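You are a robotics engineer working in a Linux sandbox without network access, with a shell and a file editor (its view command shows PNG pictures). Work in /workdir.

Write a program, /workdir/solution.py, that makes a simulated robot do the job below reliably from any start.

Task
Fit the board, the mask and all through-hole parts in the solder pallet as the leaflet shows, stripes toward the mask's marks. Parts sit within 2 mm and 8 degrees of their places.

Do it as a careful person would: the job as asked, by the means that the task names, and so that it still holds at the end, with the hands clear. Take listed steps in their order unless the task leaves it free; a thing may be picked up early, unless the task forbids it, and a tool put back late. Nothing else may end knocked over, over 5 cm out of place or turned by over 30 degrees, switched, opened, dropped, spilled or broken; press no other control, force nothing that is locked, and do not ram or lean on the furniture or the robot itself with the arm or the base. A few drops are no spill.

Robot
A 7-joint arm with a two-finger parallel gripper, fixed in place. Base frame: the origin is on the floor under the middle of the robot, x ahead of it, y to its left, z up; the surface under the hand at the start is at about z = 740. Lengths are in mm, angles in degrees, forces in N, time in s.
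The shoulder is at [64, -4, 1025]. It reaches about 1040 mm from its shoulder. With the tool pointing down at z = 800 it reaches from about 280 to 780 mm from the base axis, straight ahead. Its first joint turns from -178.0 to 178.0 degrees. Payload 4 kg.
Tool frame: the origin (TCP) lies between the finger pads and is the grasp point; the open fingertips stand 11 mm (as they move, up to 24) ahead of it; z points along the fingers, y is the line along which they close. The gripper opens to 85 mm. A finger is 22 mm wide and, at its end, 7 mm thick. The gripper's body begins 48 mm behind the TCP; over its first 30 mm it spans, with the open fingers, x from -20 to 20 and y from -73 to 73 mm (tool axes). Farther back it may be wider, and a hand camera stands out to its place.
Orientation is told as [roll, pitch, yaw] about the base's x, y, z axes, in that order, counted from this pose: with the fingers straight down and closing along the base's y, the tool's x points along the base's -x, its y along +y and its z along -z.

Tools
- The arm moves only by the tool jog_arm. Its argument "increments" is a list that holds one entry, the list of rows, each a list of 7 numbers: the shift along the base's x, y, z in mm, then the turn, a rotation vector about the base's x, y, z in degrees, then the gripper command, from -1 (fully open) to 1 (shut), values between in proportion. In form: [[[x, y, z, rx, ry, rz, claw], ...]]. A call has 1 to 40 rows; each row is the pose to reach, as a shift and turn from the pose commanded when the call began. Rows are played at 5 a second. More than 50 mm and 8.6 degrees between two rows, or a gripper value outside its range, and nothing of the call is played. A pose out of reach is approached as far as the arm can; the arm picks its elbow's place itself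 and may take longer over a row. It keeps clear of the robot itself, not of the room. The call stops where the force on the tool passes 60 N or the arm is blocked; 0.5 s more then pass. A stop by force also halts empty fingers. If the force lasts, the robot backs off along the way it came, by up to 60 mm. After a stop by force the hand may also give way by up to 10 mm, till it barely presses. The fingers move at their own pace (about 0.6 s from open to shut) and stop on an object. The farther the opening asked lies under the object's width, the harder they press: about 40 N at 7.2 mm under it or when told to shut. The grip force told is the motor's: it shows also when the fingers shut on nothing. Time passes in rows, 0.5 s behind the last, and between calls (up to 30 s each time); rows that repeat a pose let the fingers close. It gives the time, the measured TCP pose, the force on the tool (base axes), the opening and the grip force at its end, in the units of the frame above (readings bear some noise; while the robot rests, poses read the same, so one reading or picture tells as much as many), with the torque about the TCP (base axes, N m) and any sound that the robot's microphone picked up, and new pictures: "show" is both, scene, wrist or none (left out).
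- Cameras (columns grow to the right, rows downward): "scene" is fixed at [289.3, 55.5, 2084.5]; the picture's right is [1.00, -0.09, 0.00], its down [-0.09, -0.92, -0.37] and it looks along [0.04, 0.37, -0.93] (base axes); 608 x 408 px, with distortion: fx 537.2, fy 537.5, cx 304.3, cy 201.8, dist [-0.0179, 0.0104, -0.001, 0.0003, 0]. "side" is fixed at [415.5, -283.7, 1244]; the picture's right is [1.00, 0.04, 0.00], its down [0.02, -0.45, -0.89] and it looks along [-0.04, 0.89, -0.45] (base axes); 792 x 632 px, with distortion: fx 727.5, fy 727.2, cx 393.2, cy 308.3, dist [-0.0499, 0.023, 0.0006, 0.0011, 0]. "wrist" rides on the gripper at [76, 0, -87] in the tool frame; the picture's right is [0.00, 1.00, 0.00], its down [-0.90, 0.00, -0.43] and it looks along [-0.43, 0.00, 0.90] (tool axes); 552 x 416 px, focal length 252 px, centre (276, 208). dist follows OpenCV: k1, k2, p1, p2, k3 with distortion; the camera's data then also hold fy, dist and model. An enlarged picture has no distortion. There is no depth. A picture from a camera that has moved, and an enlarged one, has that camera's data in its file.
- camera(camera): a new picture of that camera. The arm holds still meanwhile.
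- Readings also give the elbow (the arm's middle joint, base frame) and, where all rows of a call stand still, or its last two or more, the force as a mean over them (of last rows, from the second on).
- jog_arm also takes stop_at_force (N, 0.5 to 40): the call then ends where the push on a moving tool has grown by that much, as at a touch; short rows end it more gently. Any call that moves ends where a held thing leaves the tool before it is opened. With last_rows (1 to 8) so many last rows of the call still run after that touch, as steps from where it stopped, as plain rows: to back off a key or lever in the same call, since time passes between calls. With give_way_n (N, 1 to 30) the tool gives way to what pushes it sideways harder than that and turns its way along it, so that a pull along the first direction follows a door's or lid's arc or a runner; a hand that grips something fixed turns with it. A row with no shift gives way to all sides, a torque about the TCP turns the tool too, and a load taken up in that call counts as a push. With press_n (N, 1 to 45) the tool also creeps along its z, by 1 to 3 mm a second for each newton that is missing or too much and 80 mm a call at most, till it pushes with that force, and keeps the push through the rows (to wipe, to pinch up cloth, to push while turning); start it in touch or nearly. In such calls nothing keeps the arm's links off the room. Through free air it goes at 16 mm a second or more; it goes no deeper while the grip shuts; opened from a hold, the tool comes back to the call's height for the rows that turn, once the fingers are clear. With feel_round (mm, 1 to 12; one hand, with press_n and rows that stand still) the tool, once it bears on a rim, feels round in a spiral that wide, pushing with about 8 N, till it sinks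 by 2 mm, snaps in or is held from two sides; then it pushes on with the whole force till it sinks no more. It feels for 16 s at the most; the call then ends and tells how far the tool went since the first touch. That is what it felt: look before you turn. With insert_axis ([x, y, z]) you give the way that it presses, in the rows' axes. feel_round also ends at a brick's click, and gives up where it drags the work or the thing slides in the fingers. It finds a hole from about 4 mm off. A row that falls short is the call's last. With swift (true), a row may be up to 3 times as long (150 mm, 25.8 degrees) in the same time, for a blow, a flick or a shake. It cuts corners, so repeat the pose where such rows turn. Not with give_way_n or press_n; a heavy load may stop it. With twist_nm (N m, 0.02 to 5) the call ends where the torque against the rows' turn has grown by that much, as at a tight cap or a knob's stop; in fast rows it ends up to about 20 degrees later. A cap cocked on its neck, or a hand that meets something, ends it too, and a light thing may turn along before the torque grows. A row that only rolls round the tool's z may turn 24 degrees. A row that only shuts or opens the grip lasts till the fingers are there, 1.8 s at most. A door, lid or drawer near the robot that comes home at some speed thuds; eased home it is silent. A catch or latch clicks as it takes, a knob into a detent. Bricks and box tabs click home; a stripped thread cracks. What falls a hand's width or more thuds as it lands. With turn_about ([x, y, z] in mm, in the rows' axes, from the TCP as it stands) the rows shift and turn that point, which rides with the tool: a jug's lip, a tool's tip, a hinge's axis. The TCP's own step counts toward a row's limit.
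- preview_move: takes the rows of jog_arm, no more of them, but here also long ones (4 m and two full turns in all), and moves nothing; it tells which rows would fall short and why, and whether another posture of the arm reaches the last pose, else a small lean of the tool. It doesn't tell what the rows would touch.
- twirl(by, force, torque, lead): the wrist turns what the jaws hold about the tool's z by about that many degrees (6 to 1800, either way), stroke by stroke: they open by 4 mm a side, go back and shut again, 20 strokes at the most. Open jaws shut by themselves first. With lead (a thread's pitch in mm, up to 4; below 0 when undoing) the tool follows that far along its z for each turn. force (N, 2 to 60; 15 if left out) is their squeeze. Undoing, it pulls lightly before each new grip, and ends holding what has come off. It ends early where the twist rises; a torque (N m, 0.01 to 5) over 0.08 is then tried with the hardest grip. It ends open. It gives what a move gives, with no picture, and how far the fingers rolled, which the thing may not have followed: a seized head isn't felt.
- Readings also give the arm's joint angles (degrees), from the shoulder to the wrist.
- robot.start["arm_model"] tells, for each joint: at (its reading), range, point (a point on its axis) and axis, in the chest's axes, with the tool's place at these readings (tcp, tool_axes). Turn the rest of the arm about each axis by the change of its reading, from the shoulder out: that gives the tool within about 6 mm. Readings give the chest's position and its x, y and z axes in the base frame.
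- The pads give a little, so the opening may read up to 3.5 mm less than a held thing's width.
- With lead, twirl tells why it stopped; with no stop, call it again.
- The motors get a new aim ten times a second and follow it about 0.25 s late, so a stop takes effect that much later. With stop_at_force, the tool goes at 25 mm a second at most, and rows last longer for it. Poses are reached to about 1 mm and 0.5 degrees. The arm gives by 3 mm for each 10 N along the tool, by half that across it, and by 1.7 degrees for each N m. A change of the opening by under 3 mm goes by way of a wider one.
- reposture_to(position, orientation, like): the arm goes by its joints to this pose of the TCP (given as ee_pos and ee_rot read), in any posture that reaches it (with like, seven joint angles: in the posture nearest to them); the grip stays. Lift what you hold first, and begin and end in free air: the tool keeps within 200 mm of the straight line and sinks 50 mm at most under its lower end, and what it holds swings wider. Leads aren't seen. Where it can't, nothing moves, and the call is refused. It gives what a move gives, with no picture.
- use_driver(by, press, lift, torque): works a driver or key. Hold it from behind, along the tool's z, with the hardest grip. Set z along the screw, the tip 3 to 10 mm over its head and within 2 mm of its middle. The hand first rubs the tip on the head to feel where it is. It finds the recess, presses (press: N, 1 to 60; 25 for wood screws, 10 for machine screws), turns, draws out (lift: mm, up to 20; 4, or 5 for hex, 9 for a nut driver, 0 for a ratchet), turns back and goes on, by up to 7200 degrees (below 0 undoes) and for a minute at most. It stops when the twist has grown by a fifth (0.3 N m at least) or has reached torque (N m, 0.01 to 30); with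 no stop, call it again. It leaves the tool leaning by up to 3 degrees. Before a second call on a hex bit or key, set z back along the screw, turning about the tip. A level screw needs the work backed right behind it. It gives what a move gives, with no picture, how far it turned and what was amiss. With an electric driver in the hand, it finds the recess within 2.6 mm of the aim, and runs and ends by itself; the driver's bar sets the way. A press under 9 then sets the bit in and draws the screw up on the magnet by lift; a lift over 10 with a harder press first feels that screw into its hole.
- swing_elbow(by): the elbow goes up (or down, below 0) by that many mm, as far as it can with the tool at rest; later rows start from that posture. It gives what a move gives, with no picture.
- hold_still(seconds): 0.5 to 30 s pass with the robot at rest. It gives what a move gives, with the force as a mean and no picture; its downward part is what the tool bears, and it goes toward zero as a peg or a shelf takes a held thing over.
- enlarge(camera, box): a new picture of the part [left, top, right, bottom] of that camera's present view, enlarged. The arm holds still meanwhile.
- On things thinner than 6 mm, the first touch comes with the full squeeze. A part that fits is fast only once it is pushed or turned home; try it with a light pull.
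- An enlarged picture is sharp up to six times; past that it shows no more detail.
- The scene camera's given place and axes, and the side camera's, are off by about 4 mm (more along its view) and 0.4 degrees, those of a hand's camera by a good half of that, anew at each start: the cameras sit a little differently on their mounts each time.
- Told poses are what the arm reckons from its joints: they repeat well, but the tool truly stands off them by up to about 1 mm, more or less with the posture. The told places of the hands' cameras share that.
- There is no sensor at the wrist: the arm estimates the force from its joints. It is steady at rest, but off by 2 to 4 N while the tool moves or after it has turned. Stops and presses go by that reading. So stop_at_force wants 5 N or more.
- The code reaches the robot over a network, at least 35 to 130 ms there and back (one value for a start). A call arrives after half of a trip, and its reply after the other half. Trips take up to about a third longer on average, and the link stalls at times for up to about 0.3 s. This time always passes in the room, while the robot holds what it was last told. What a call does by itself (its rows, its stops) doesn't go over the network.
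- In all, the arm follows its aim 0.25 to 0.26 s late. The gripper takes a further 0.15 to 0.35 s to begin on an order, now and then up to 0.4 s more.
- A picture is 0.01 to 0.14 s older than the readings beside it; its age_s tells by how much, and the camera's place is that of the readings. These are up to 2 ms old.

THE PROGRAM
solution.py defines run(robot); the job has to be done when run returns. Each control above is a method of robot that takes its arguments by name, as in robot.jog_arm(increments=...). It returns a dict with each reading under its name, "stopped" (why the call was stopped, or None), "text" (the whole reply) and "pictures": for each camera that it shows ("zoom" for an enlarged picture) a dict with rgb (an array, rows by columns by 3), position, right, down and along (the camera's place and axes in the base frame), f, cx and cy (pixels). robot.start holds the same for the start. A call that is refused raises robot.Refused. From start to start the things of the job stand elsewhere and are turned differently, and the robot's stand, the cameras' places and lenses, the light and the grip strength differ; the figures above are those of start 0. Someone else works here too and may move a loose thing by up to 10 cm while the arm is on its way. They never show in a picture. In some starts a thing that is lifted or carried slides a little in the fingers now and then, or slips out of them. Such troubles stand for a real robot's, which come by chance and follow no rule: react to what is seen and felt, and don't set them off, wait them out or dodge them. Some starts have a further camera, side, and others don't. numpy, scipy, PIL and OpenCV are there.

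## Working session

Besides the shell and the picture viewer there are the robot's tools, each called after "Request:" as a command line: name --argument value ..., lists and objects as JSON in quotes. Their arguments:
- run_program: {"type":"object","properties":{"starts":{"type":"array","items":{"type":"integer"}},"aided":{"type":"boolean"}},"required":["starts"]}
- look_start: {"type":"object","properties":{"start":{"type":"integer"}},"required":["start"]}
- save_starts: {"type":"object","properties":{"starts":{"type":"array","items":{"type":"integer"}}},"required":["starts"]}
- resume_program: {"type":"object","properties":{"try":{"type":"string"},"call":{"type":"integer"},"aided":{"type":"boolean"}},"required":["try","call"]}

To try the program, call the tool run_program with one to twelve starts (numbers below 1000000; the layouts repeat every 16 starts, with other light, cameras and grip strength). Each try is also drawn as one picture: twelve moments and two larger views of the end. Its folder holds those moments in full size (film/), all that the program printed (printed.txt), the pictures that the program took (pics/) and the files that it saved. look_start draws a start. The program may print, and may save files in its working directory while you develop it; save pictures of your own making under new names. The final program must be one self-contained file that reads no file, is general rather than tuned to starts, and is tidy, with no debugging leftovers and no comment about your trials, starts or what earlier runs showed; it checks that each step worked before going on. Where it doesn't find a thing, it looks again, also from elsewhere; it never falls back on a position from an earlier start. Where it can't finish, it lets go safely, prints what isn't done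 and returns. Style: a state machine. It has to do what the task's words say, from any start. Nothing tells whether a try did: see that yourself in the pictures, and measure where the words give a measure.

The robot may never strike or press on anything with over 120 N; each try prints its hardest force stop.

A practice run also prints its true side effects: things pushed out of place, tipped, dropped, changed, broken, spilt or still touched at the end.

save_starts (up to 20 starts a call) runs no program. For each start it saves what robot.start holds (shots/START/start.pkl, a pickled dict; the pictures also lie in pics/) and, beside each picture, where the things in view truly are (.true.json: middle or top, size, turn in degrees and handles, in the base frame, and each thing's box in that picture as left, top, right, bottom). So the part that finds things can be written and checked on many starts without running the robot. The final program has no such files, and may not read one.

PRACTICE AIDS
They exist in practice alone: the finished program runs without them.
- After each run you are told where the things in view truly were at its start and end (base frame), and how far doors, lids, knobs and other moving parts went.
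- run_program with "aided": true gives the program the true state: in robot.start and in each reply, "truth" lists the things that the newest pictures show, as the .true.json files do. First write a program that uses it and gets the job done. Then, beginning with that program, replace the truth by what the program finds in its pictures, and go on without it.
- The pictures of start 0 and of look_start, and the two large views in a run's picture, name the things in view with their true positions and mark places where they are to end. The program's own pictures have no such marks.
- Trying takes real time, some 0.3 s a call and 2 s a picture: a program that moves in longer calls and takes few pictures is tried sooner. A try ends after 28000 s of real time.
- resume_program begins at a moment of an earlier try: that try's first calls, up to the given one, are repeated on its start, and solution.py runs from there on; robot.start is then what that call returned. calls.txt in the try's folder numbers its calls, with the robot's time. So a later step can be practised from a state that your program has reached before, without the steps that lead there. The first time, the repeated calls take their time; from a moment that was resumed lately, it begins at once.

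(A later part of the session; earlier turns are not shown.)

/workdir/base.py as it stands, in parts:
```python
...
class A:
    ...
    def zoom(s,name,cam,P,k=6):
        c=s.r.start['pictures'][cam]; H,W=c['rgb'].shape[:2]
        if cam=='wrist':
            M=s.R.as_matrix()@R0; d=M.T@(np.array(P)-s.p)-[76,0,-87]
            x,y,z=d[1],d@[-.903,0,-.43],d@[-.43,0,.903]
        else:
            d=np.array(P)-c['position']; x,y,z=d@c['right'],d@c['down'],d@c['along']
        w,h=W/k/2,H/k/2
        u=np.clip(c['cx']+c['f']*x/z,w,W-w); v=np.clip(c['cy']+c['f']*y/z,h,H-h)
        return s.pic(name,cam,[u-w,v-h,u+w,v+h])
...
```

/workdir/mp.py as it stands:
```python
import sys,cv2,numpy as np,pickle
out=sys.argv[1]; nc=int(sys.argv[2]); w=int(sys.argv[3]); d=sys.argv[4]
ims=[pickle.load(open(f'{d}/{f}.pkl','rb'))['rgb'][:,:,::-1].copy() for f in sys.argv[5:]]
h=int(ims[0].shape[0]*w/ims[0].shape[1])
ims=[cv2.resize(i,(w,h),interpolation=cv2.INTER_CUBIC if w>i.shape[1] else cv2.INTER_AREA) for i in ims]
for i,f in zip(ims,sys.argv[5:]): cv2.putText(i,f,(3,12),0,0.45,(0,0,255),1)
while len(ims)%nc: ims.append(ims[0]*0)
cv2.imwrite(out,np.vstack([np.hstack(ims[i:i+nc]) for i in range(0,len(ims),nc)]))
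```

View /workdir/v/a.png

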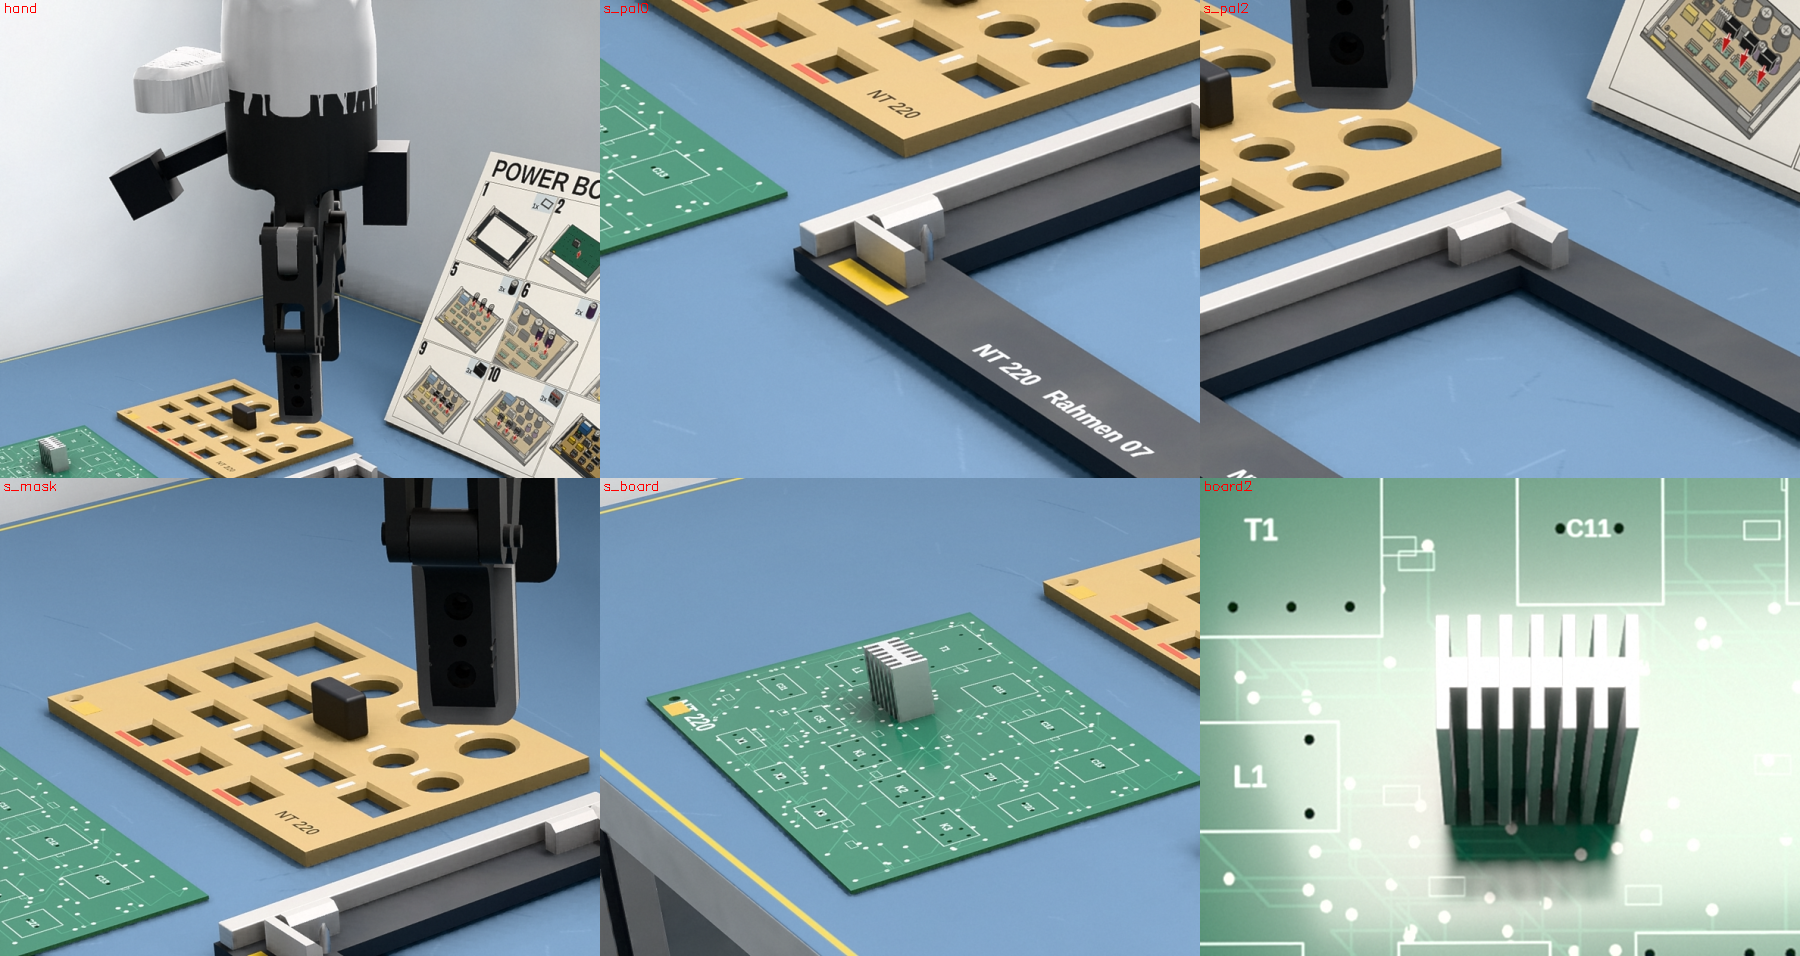

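View /workdir/v/b.png

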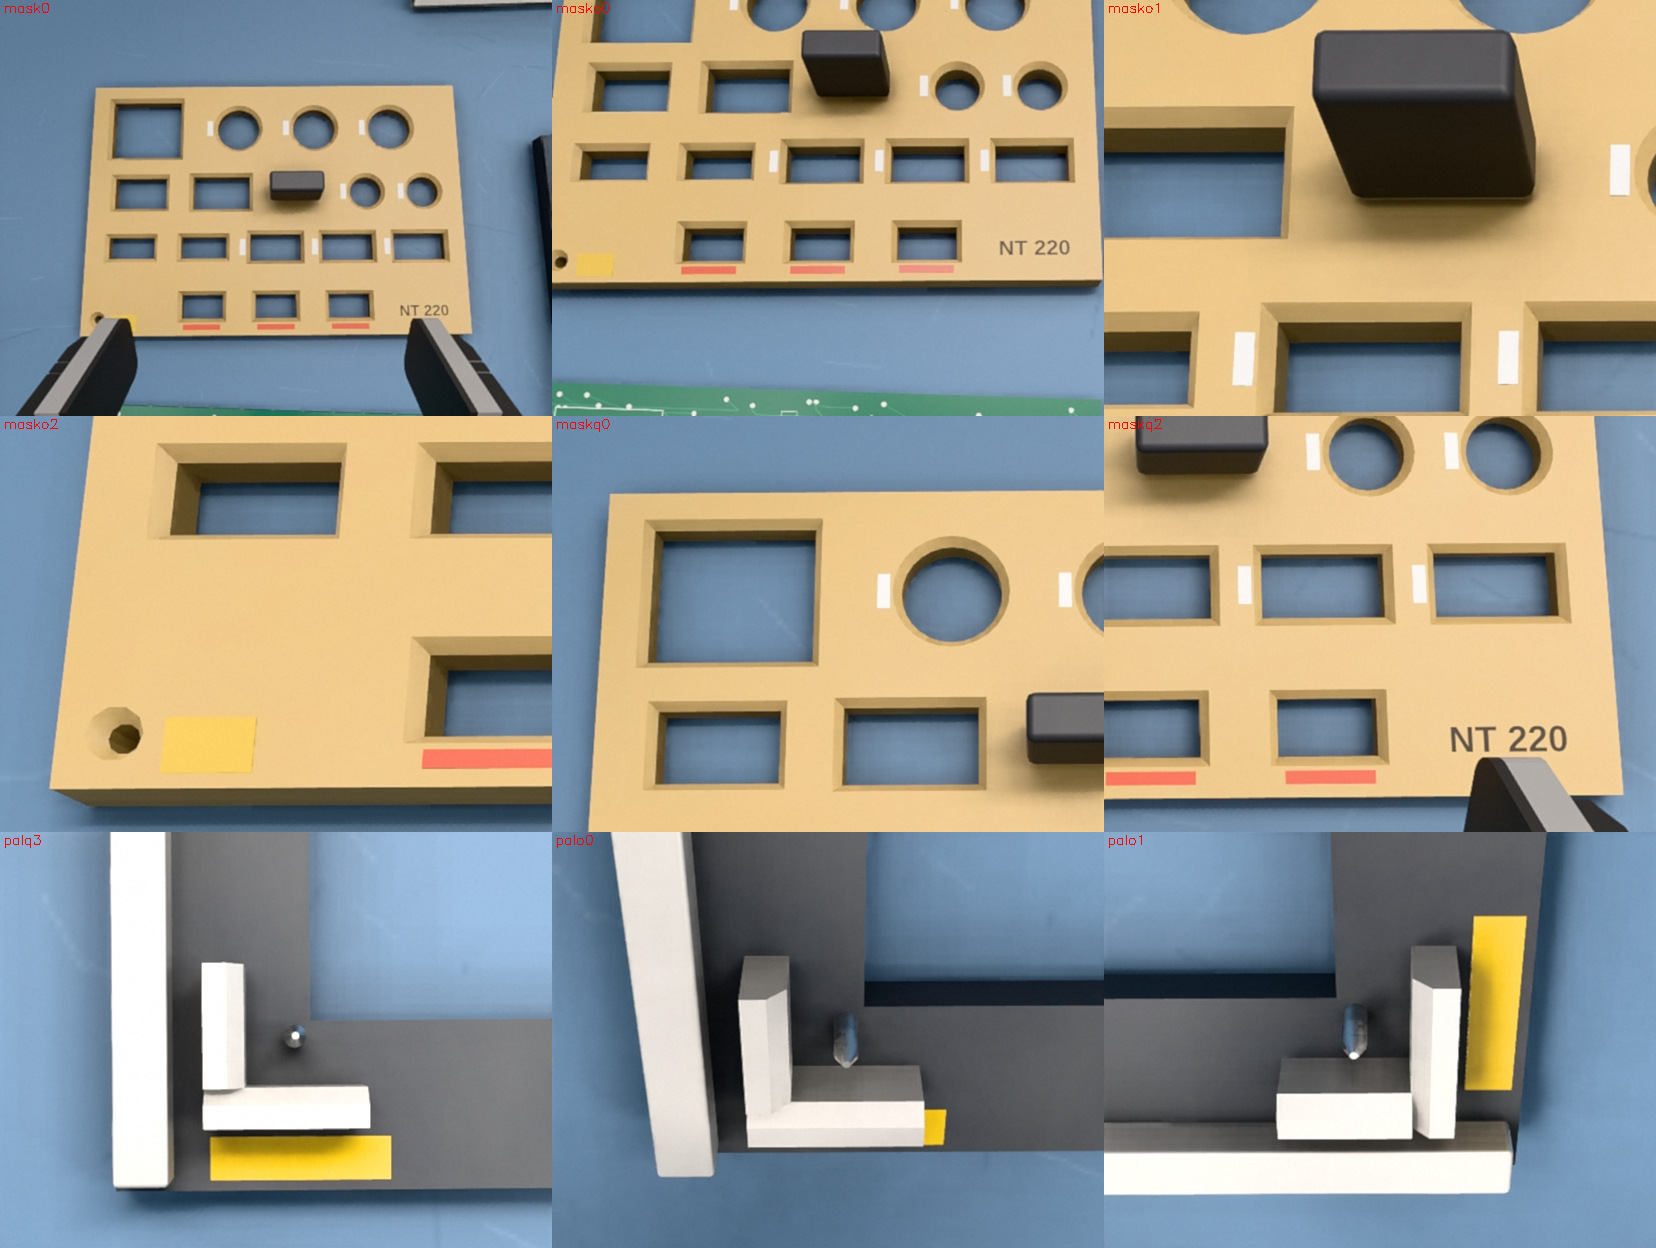

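```bash
cd /workdir; cat > meas.py <<'E'
import numpy as np,cv2,pickle
from scipy.spatial.transform import Rotation as Rot
from scipy.optimize import least_squares
from scipy.ndimage import map_coordinates, gaussian_filter
def L(n,d='runs/003_start0'): return pickle.load(open(f'{d}/{n}.pkl','rb'))
def T(c,yaw):
    M=np.eye(4); M[:3,:3]=Rot.from_euler('z',yaw,degrees=True).as_matrix(); M[:3,3]=c; return M
def D(v):
    M=np.eye(4); M[:3,:3]=Rot.from_rotvec(v[3:],degrees=True).as_matrix(); M[:3,3]=v[:3]; return M
def proj(p,M,P):
    d=P@M[:3,:3].T+M[:3,3]-p['position']; z=d@p['along']
    return np.stack([p['cx']+p['f']*(d@p['right'])/z-.5,p['cy']+p['f']*(d@p['down'])/z-.5],-1)
def ortho(p,M,z,x0,x1,y0,y1,s=8,grid=5):
    xs=x0+(np.arange(int((x1-x0)*s))+.5)/s; ys=y1-(np.arange(int((y1-y0)*s))+.5)/s
    X,Y=np.meshgrid(xs,ys); uv=proj(p,M,np.stack([X,Y,X*0+z],-1)).astype(np.float32)
    im=cv2.remap(p['rgb'][:,:,::-1].copy(),uv[...,0],uv[...,1],cv2.INTER_CUBIC)
    if grid:
      for x in range(int(np.ceil(x0/grid))*grid,int(x1),grid):
        for y in range(int(np.ceil(y0/grid))*grid,int(y1),grid):
            cv2.circle(im,(int((x-x0)*s),int((y1-y)*s)),1,(255,0,255),-1)
        if x%10==0: cv2.putText(im,str(x),(int((x-x0)*s)-12,10),0,.4,(0,0,255),1)
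      for y in range(int(np.ceil(y0/10))*10,int(y1),10): cv2.putText(im,str(y),(0,int((y1-y)*s)+4),0,.4,(0,0,255),1)
    return im
def seg(a,b,step=2,trim=1):
    a=np.array(a,float);b=np.array(b,float);l=np.linalg.norm(b-a);t=(b-a)/l
    s=np.linspace(trim,l-trim,max(2,int(l/step))); return np.c_[a+s[:,None]*t,np.tile(t,(len(s),1))]
def rect(x,y,w,h,z,**k):
    c=[(x-w/2,y-h/2,z),(x+w/2,y-h/2,z),(x+w/2,y+h/2,z),(x-w/2,y+h/2,z)]
    return [seg(c[i],c[(i+1)%4],**k) for i in range(4)]
def circ(x,y,r,z,n=32):
    a=np.arange(n)*2*np.pi/n; return np.c_[x+r*np.cos(a),y+r*np.sin(a),a*0+z,-np.sin(a),np.cos(a),a*0]
def find(p,M,E,Rmm):
    uv=proj(p,M,E[:,:3]); t=proj(p,M,E[:,:3]+E[:,3:]*.1)-uv; sc=np.linalg.norm(t,axis=1)*10; t/=np.linalg.norm(t,axis=1)[:,None]; n=np.c_[-t[:,1],t[:,0]]
    R=max(2,Rmm*np.median(sc)); s=np.arange(-R,R+.01,.25); Q=uv[:,None]+s[None,:,None]*n[:,None]
    if 'g' not in p: p['g']=gaussian_filter(p['rgb'].astype(float),(.7,.7,0))
    pr=np.stack([map_coordinates(p['g'][...,c],[Q[...,1],Q[...,0]],order=3,mode='nearest') for c in range(3)],-1)
    g=np.linalg.norm(np.gradient(pr,axis=1),axis=-1)*4; k=g.argmax(1); H,W=p['rgb'].shape[:2]
    ok=(k>0)&(k<len(s)-1)&(g.max(1)>5)&(uv[:,0]>R)&(uv[:,0]<W-R)&(uv[:,1]>R)&(uv[:,1]<H-R)
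    return uv+s[k][:,None]*n,n,ok,s[k]/sc
def fit(p,M,E,Rs=(5,2,1,.6),dof=[0,1,2,3,4,5]):
    for R in Rs:
        q,n,ok,_=find(p,M,E,R)
        def full(x): v=np.zeros(6); v[dof]=x; return v
        f=lambda x:np.r_[((proj(p,M@D(full(x)),E[ok,:3])-q[ok])*n[ok]).sum(1),full(x)[2:]*[.2,3,3,0]]
        r=least_squares(f,np.zeros(len(dof)),loss='cauchy',f_scale=max(.4,R/2)); M=M@D(full(r.x))
    print('fit',ok.sum(),len(ok),'mad',np.median(abs(r.fun)).round(2),M[:3,3].round(2),Rot.from_matrix(M[:3,:3]).as_euler('xyz',degrees=True).round(2))
    return M
E
cat > m1.py <<'E'
from meas import *
p=L('mask0'); M=fit(p,T([178,859,740],-47),np.vstack(rect(0,0,220,150,8)))
ims=[ortho(L(f'maskq{i}'),M,8,x,x+115,y,y+80) for i,(x,y) in zip((0,1,3,2),[(-115,0),(0,0),(-115,-80),(0,-80)])]
cv2.imwrite('v/a.png',np.vstack([np.hstack(ims[:2]),np.hstack(ims[2:])]))
E
python3 m1.py
```

```text
fit 352 370 mad 0.01 [174.72 857.22 742.29] [-3.50e-01 -3.00e-02 -4.67e+01]
```

View /workdir/v/a.png

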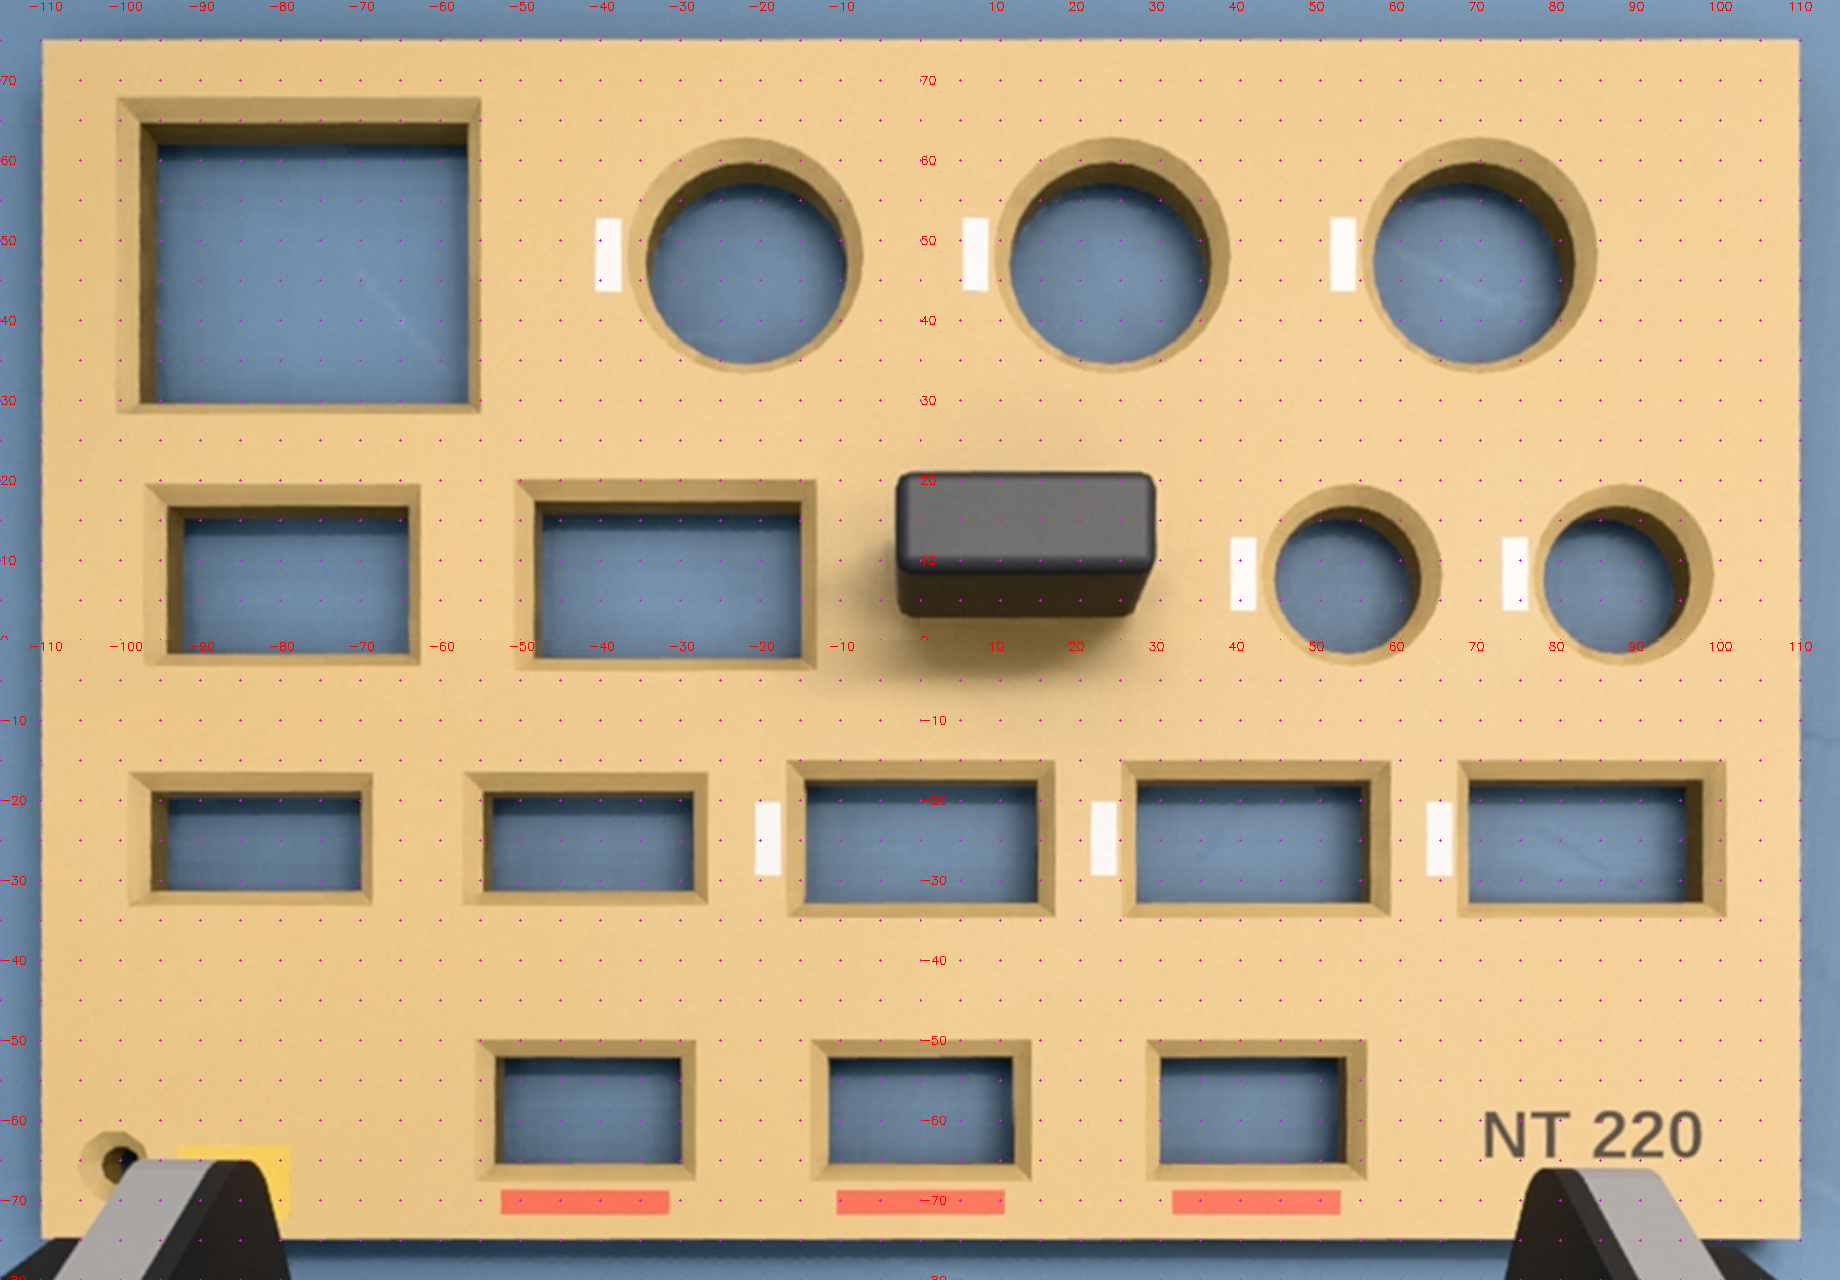

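```bash
cd /workdir; python3 mp.py v/b.png 4 480 runs/003_start0 kit0 kit1 kit2 kit3 pal0 pal1 pal2 pal3 kitq0 kitq1 kitq2 kitq3 palq0 palq1 board0 board1
```

```text
(no output)
```

View /workdir/v/b.png

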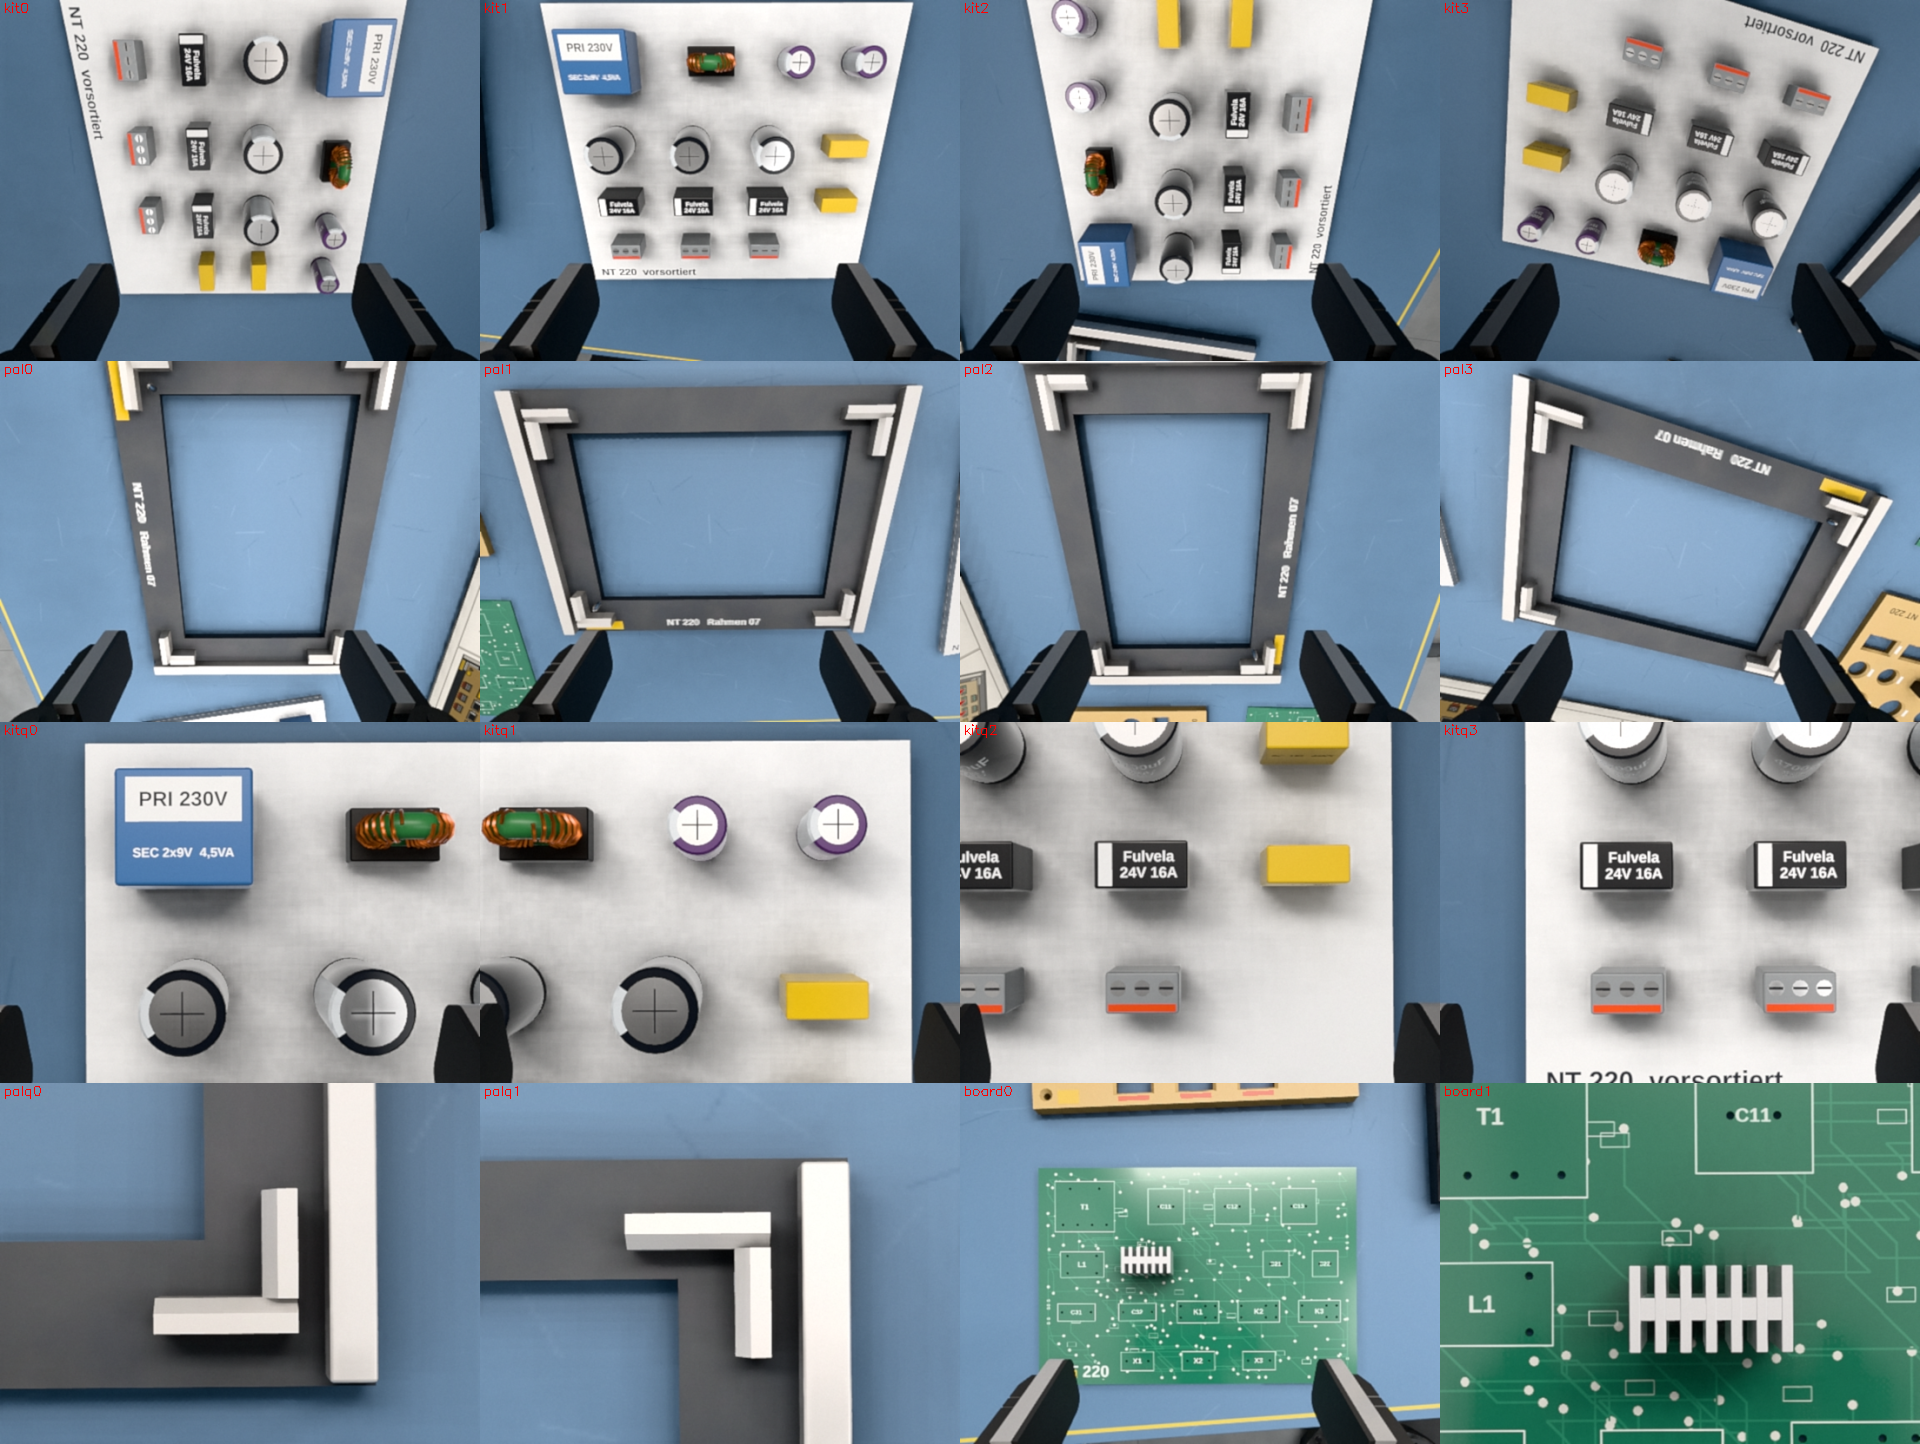

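```bash
cd /workdir; cat > m2.py <<'E'
from meas import *
R0=np.diag([-1.,1,-1])
for n in ['pal0','pal1','pal2','pal3','palq0','palq1','kit0','kit1','mask0']:
    p=L(n); R=Rot.from_euler('xyz',p['ee_rot'],degrees=True).as_matrix()@R0
    print(n,(R.T@(p['position']-p['ee_pos'])).round(2),(R.T@p['right']).round(4),(R.T@p['along']).round(4),p['f'],p['cx'],p['cy'],p['rgb'].shape)
M=T([341,608,740],-47)
ims=[ortho(L(f'palq{i}'),M,10,x,x+70,y,y+60,s=8) for i,(x,y) in zip((2,1,3,0),[(-145,45),(75,45),(-145,-105),(75,-105)])]
cv2.imwrite('v/a.png',np.vstack([np.hstack(ims[:2]),np.hstack(ims[2:])]))
E
python3 m2.py
```

```text
pal0 [ 7.540e+01  3.000e-02 -8.693e+01] [-0.0012  1.      0.0015] [-0.4315 -0.0019  0.9022] 335.7 276.0 250.7 (416, 552, 3)
pal1 [ 75.6    0.33 -86.9 ] [-9.0e-04  1.0e+00 -2.4e-03] [-0.4316  0.0018  0.902 ] 335.7 276.0 250.7 (416, 552, 3)
pal2 [ 75.84  -0.1  -86.8 ] [-0.0017  1.     -0.0018] [-4.287e-01  9.000e-04  9.035e-01] 335.7 276.0 250.7 (416, 552, 3)
pal3 [ 75.64  -0.2  -86.97] [-1.2000e-03  1.0001e+00  7.0000e-04] [-0.4282 -0.0011  0.9038] 335.7 276.0 250.7 (416, 552, 3)
palq0 [ 75.3    0.4  -86.46] [-3.0e-04  1.0e+00 -3.4e-03] [-0.4321  0.003   0.9018] 879.5 276.0 206.3 (416, 552, 3)
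palq1 [ 7.574e+01  4.000e-02 -8.653e+01] [ 3.0e-04  1.0e+00 -2.8e-03] [-0.4316  0.0027  0.9021] 879.5 279.5 213.2 (416, 552, 3)
kit0 [ 7.566e+01 -2.000e-02 -8.716e+01] [-5.0000e-04  1.0001e+00  2.1000e-03] [-0.4323 -0.0021  0.9017] 376.7 276.0 236.4 (416, 552, 3)
kit1 [ 75.51  -0.72 -86.67] [ 8.0e-04  1.0e+00 -1.8e-03] [-0.4321  0.0019  0.9019] 376.7 276.0 236.4 (416, 552, 3)
mask0 [ 7.563e+01  5.000e-02 -8.675e+01] [ 1.0e-04  1.0e+00 -2.2e-03] [-0.4318  0.0021  0.902 ] 376.7 276.0 251.4 (416, 552, 3)
```

View /workdir/v/a.png

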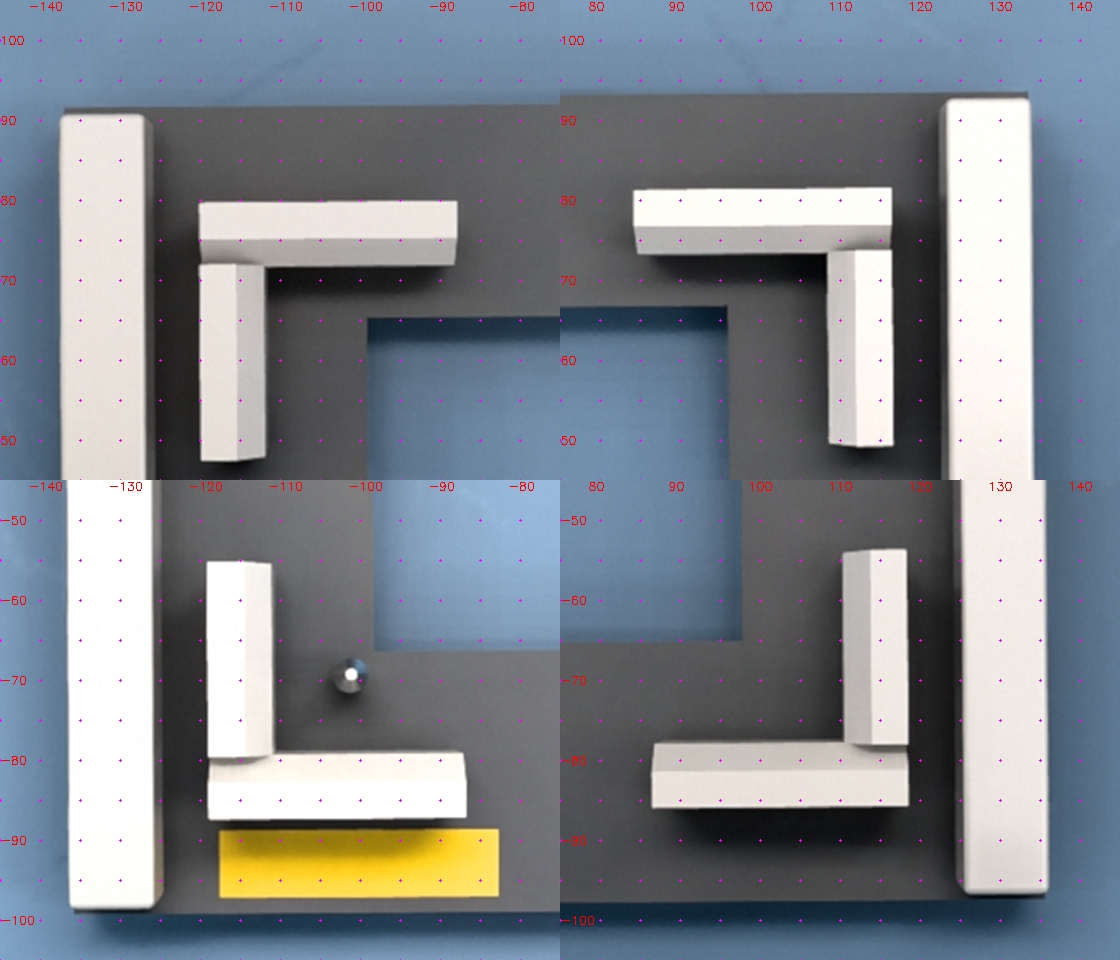

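```bash
cd /workdir; cat > m3.py <<'E'
from meas import *
np.set_printoptions(suppress=True,linewidth=200)
G=dict(wx=98,wy0=-63,wy1=69,oy=95,gx=117.5,gy=82.5,gh=13,gx0=88,gy0=53,yx=-100,yy=-89,yw=35,yh=8.6,ix=110.4,iy=75.4,ih=9,rx=135,rx0=124.5,rh=8)
def model(g,cam):
    E=[]; 
    def add(a,b,n1,n2=None):
        e=seg(a,b,step=2,trim=1.5); E.append(np.c_[e,np.tile(n1,(len(e),1)),np.tile(n2 if n2 is not None else -np.array(n1),(len(e),1))])
    def add(a,b,n1,n2=None,n=12):
        a=np.array(a,float);b=np.array(b,float);t=(b-a)/np.linalg.norm(b-a); s=np.linspace(.12,.88,n)[:,None]
        E.append(np.c_[a+s*(b-a),np.tile(np.r_[t,n1,n2 if n2 is not None else -np.array(n1)],(n,1))])
    U=[0,0,1]
    for s in (-1,1):
        add((s*g['wx'],g['wy0'],0),(s*g['wx'],g['wy1'],0),U,(-s,0,0),50)
        add((-80,s*g['oy'],0),(80,s*g['oy'],0),U,(0,s,0),40)
        y=g['wy0'] if s<0 else g['wy1']; add((-98,y,0),(98,y,0),U,(0,-s,0),60)
        add((s*g['rx'],-95,g['rh']),(s*g['rx'],95,g['rh']),U,(s,0,0),50)
        add((s*g['rx0'],-45,0),(s*g['rx0'],45,0),(-s,0,0),(0,0,-1),30)
        for t in (-1,1):
            add((s*g['gx'],t*g['gy0'],g['gh']),(s*g['gx'],t*g['iy'],g['gh']),U,(s,0,0))
            add((s*g['gx0'],t*g['gy'],g['gh']),(s*g['gx'],t*g['gy'],g['gh']),U,(0,t,0))
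            add((s*g['ix'],t*g['gy0'],0),(s*g['ix'],t*g['iy'],0),(-s,0,0),(0,0,-1))
            add((s*g['gx0'],t*g['iy'],0),(s*g['ix'],t*g['iy'],0),(0,-t,0),(0,0,-1))
    x,y,w,h=g['yx'],g['yy'],g['yw']/2,g['yh']/2
    c=[(x-w,y-h,0),(x+w,y-h,0),(x+w,y+h,0),(x-w,y+h,0)]
    for i in range(4): add(c[i],c[(i+1)%4],U,n=6)
    return np.vstack(E)
def cam(p,he,dv=np.zeros(6)):
    C=np.eye(4); C[:3,0]=p['right'];C[:3,1]=p['down'];C[:3,2]=p['along'];C[:3,3]=p['position']; C=C@D(he)@D(dv)
    q=dict(p); q.update(right=C[:3,0],down=C[:3,1],along=C[:3,2],position=C[:3,3]); return q
if __name__=='__main__':
  names=['pal0','pal1','pal2','pal3','palq0','palq1','palq2','palq3','palo0','palo1']; P=[L(n) for n in names]
  for p in P: p['g']=gaussian_filter(p['rgb'].astype(float),(.7,.7,0))
  K=list(G); x=np.r_[np.zeros(6),341,608,750,-46.7,np.zeros(6*len(P)),[G[k] for k in K]]; x0=x.copy(); x[1]=-2
  def un(x): return x[:6],T(x[6:9],x[9]),x[10:10+6*len(P)].reshape(-1,6),dict(zip(K,x[-len(K):]))
  for R in (3,2,1.2,.8,.6):
    he,M,dv,g=un(x); E=model(g,None); obs=[]
    for p,d in zip(P,dv):
        c=cam(p,he,d); v=M[:3,:3].T@(c['position']-M[:3,3])-E[:,:3]
        q,n,ok,_=find(c,M,E[:,:6],R); ok&=((v*E[:,6:9]).sum(1)>0)&((v*E[:,9:12]).sum(1)<0); obs.append((q[ok],n[ok],ok))
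    def f(x):
        he,M,dv,g=un(x); E=model(g,None)
        r=np.concatenate([((proj(cam(p,he,d),M,E[ok,:3])-q)*n).sum(1) for p,d,(q,n,ok) in zip(P,dv,obs)]); s=R/3
        return np.r_[np.sign(r)*s*np.sqrt(np.log1p((r/s)**2)),(dv*[2,2,2,12,12,12]).ravel(),(x-x0)[-len(K):]*(.05+5*(R>1.5)),(g['oy']-95)*30]
    r=least_squares(f,x,max_nfev=12); x=r.x; print(R,np.median(abs(r.fun)),x[:10].round(2))
  he,M,dv,g=un(x); print(dv.round(2)); print({k:round(float(v),2) for k,v in g.items()})
E
python3 m3.py
```

```text
3 0.328095693481591 [ -0.42  -1.08   4.03   0.61   0.28   0.03 340.72 608.23 747.68 -46.6 ]
2 0.2511758210049312 [  0.1   -1.49   4.47   0.53   0.16  -0.06 340.97 608.25 747.26 -46.52]
1.2 0.18638279128975715 [  0.5   -1.7    4.54   0.45   0.07  -0.08 341.03 608.21 747.39 -46.52]
0.8 0.180757634086026 [  0.97  -1.78   4.57   0.39   0.04  -0.08 341.2  607.83 747.91 -46.55]
0.6 0.1429978120589969 [  1.22  -1.63   4.53   0.37   0.05  -0.04 341.22 607.51 748.42 -46.57]
[[-0.9  -0.04 -0.08  0.   -0.11 -0.  ]
 [ 0.18 -0.37  0.02  0.06  0.01  0.01]
 [-0.03  0.19  0.04 -0.04 -0.    0.01]
 [ 0.25  0.43  0.16 -0.07  0.06  0.02]
 [-0.26 -0.17 -0.14  0.02 -0.02 -0.01]
 [ 0.29  0.03  0.01  0.    0.02  0.01]
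 [-0.01  0.03  0.03  0.    0.    0.  ]
 [ 0.05  0.08 -0.02  0.    0.   -0.03]
 [ 0.41 -0.29  0.11  0.03  0.04 -0.  ]
 [ 0.03  0.12 -0.13 -0.01  0.01 -0.01]]
{'wx': 97.94, 'wy0': -62.92, 'wy1': 68.94, 'oy': 95.0, 'gx': 117.25, 'gy': 82.29, 'gh': 13.55, 'gx0': 87.82, 'gy0': 53.47, 'yx': -100.17, 'yy': -88.99, 'yw': 34.79, 'yh': 8.34, 'ix': 110.4, 'iy': 75.31, 'ih': 9.0, 'rx': 133.78, 'rx0': 124.59, 'rh': 8.99}
```

```bash
cd /workdir; cat >> meas.py <<'E'
def gn(f,x,nobs,s,it=6):
    for _ in range(it):
        r=f(x); J=np.stack([(f(x+1e-4*e)-r)/1e-4 for e in np.eye(len(x))],1)
        dx=np.zeros(len(x))
        for _ in range(25):
            rr=r+J@dx; w=np.ones(len(r)); w[:nobs]=1/(1+(rr[:nobs]/s)**2)
            dx=-np.linalg.solve((J.T*w)@J+1e-9*np.eye(len(x)),(J.T*w)@r)
        x=x+dx
        if abs(dx).max()<2e-3: break
    return x,f(x)[:nobs]
E
sed -i 's/return np.r_\[np.sign(r)\*s\*np.sqrt(np.log1p((r\/s)\*\*2)),/return np.r_[r,/; s/r=least_squares(f,x,max_nfev=12); x=r.x; print(R,np.median(abs(r.fun))/x,r=gn(f,x,sum(o[2].sum() for o in obs),R\/3,2); print(R,np.median(abs(r))/' m3.py; python3 m3.py
cat > m4.py <<'E'
from meas import *
import json
np.set_printoptions(suppress=True,linewidth=200)
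Q=[]
for s in range(16):
    th=json.load(open(f'shots/{s}/pics/000_side.true.json'))['things']
    if len(th)<16: continue
    c=np.array([t['centre'][:2] for t in th[3:]]); z=c[:,0]+1j*c[:,1]; z-=z.mean(); Q.append(z*np.exp(-1j*np.radians(th[3]['yaw'])))
m=np.mean(Q,0); print(np.round(m-m[2],2))
fit(L('board0'),T([36,730,740],-49),np.vstack(rect(0,0,220,150,1.6)))
E
python3 m4.py
```

```text
3 0.3369523668871161 [ -0.22  -0.22   3.15   0.74   0.35   0.05 340.53 607.68 748.35 -46.65]
2 0.24429296255005573 [  0.6   -0.6    3.67   0.61   0.21   0.   340.68 607.42 748.37 -46.59]
1.2 0.16905027972780684 [  1.47  -1.08   3.57   0.4    0.1   -0.01 341.   607.   749.31 -46.61]
0.8 0.17118588391765074 [  1.67  -1.23   3.62   0.36   0.07  -0.01 341.08 606.93 749.33 -46.61]
0.6 0.1926115884568421 [  1.75  -1.24   3.61   0.35   0.05  -0.   341.1  606.88 749.36 -46.61]
[[ 0.23  0.07 -0.22 -0.    0.04  0.  ]
 [ 0.06 -0.06  0.25  0.04 -0.01 -0.  ]
 [-0.05 -0.1  -0.06 -0.01 -0.01  0.01]
 [-0.03 -0.05  0.13 -0.04 -0.01  0.01]
 [-0.39 -0.08 -0.16  0.01 -0.03 -0.01]
 [ 0.23  0.11 -0.03 -0.01  0.02  0.01]
 [-0.14  0.    0.    0.   -0.01  0.  ]
 [-0.15  0.07 -0.08  0.   -0.01 -0.03]
 [ 0.25  0.02  0.24 -0.    0.02  0.01]
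 [-0.02  0.01 -0.06  0.    0.    0.  ]]
{'wx': 97.97, 'wy0': -62.91, 'wy1': 68.95, 'oy': 95.0, 'gx': 117.29, 'gy': 82.31, 'gh': 13.51, 'gx0': 87.61, 'gy0': 53.21, 'yx': -100.19, 'yy': -89.0, 'yw': 34.81, 'yh': 8.36, 'ix': 110.45, 'iy': 75.31, 'ih': 9.0, 'rx': 133.84, 'rx0': 124.6, 'rh': 8.94}
[-54.07+53.92j -54.03 -0.13j   0.   +0.j    53.86 +0.14j  65.91+54.09j 107.81+54.11j  13.76+53.93j 105.9  +0.02j 105.9 -41.9j  -54.05-41.93j  -0.17-41.97j  53.88-41.92j -54.03-82.02j]
fit 338 370 mad 0.24 [ 33.22 728.55 743.78] [ -0.31  -0.09 -48.84]
```

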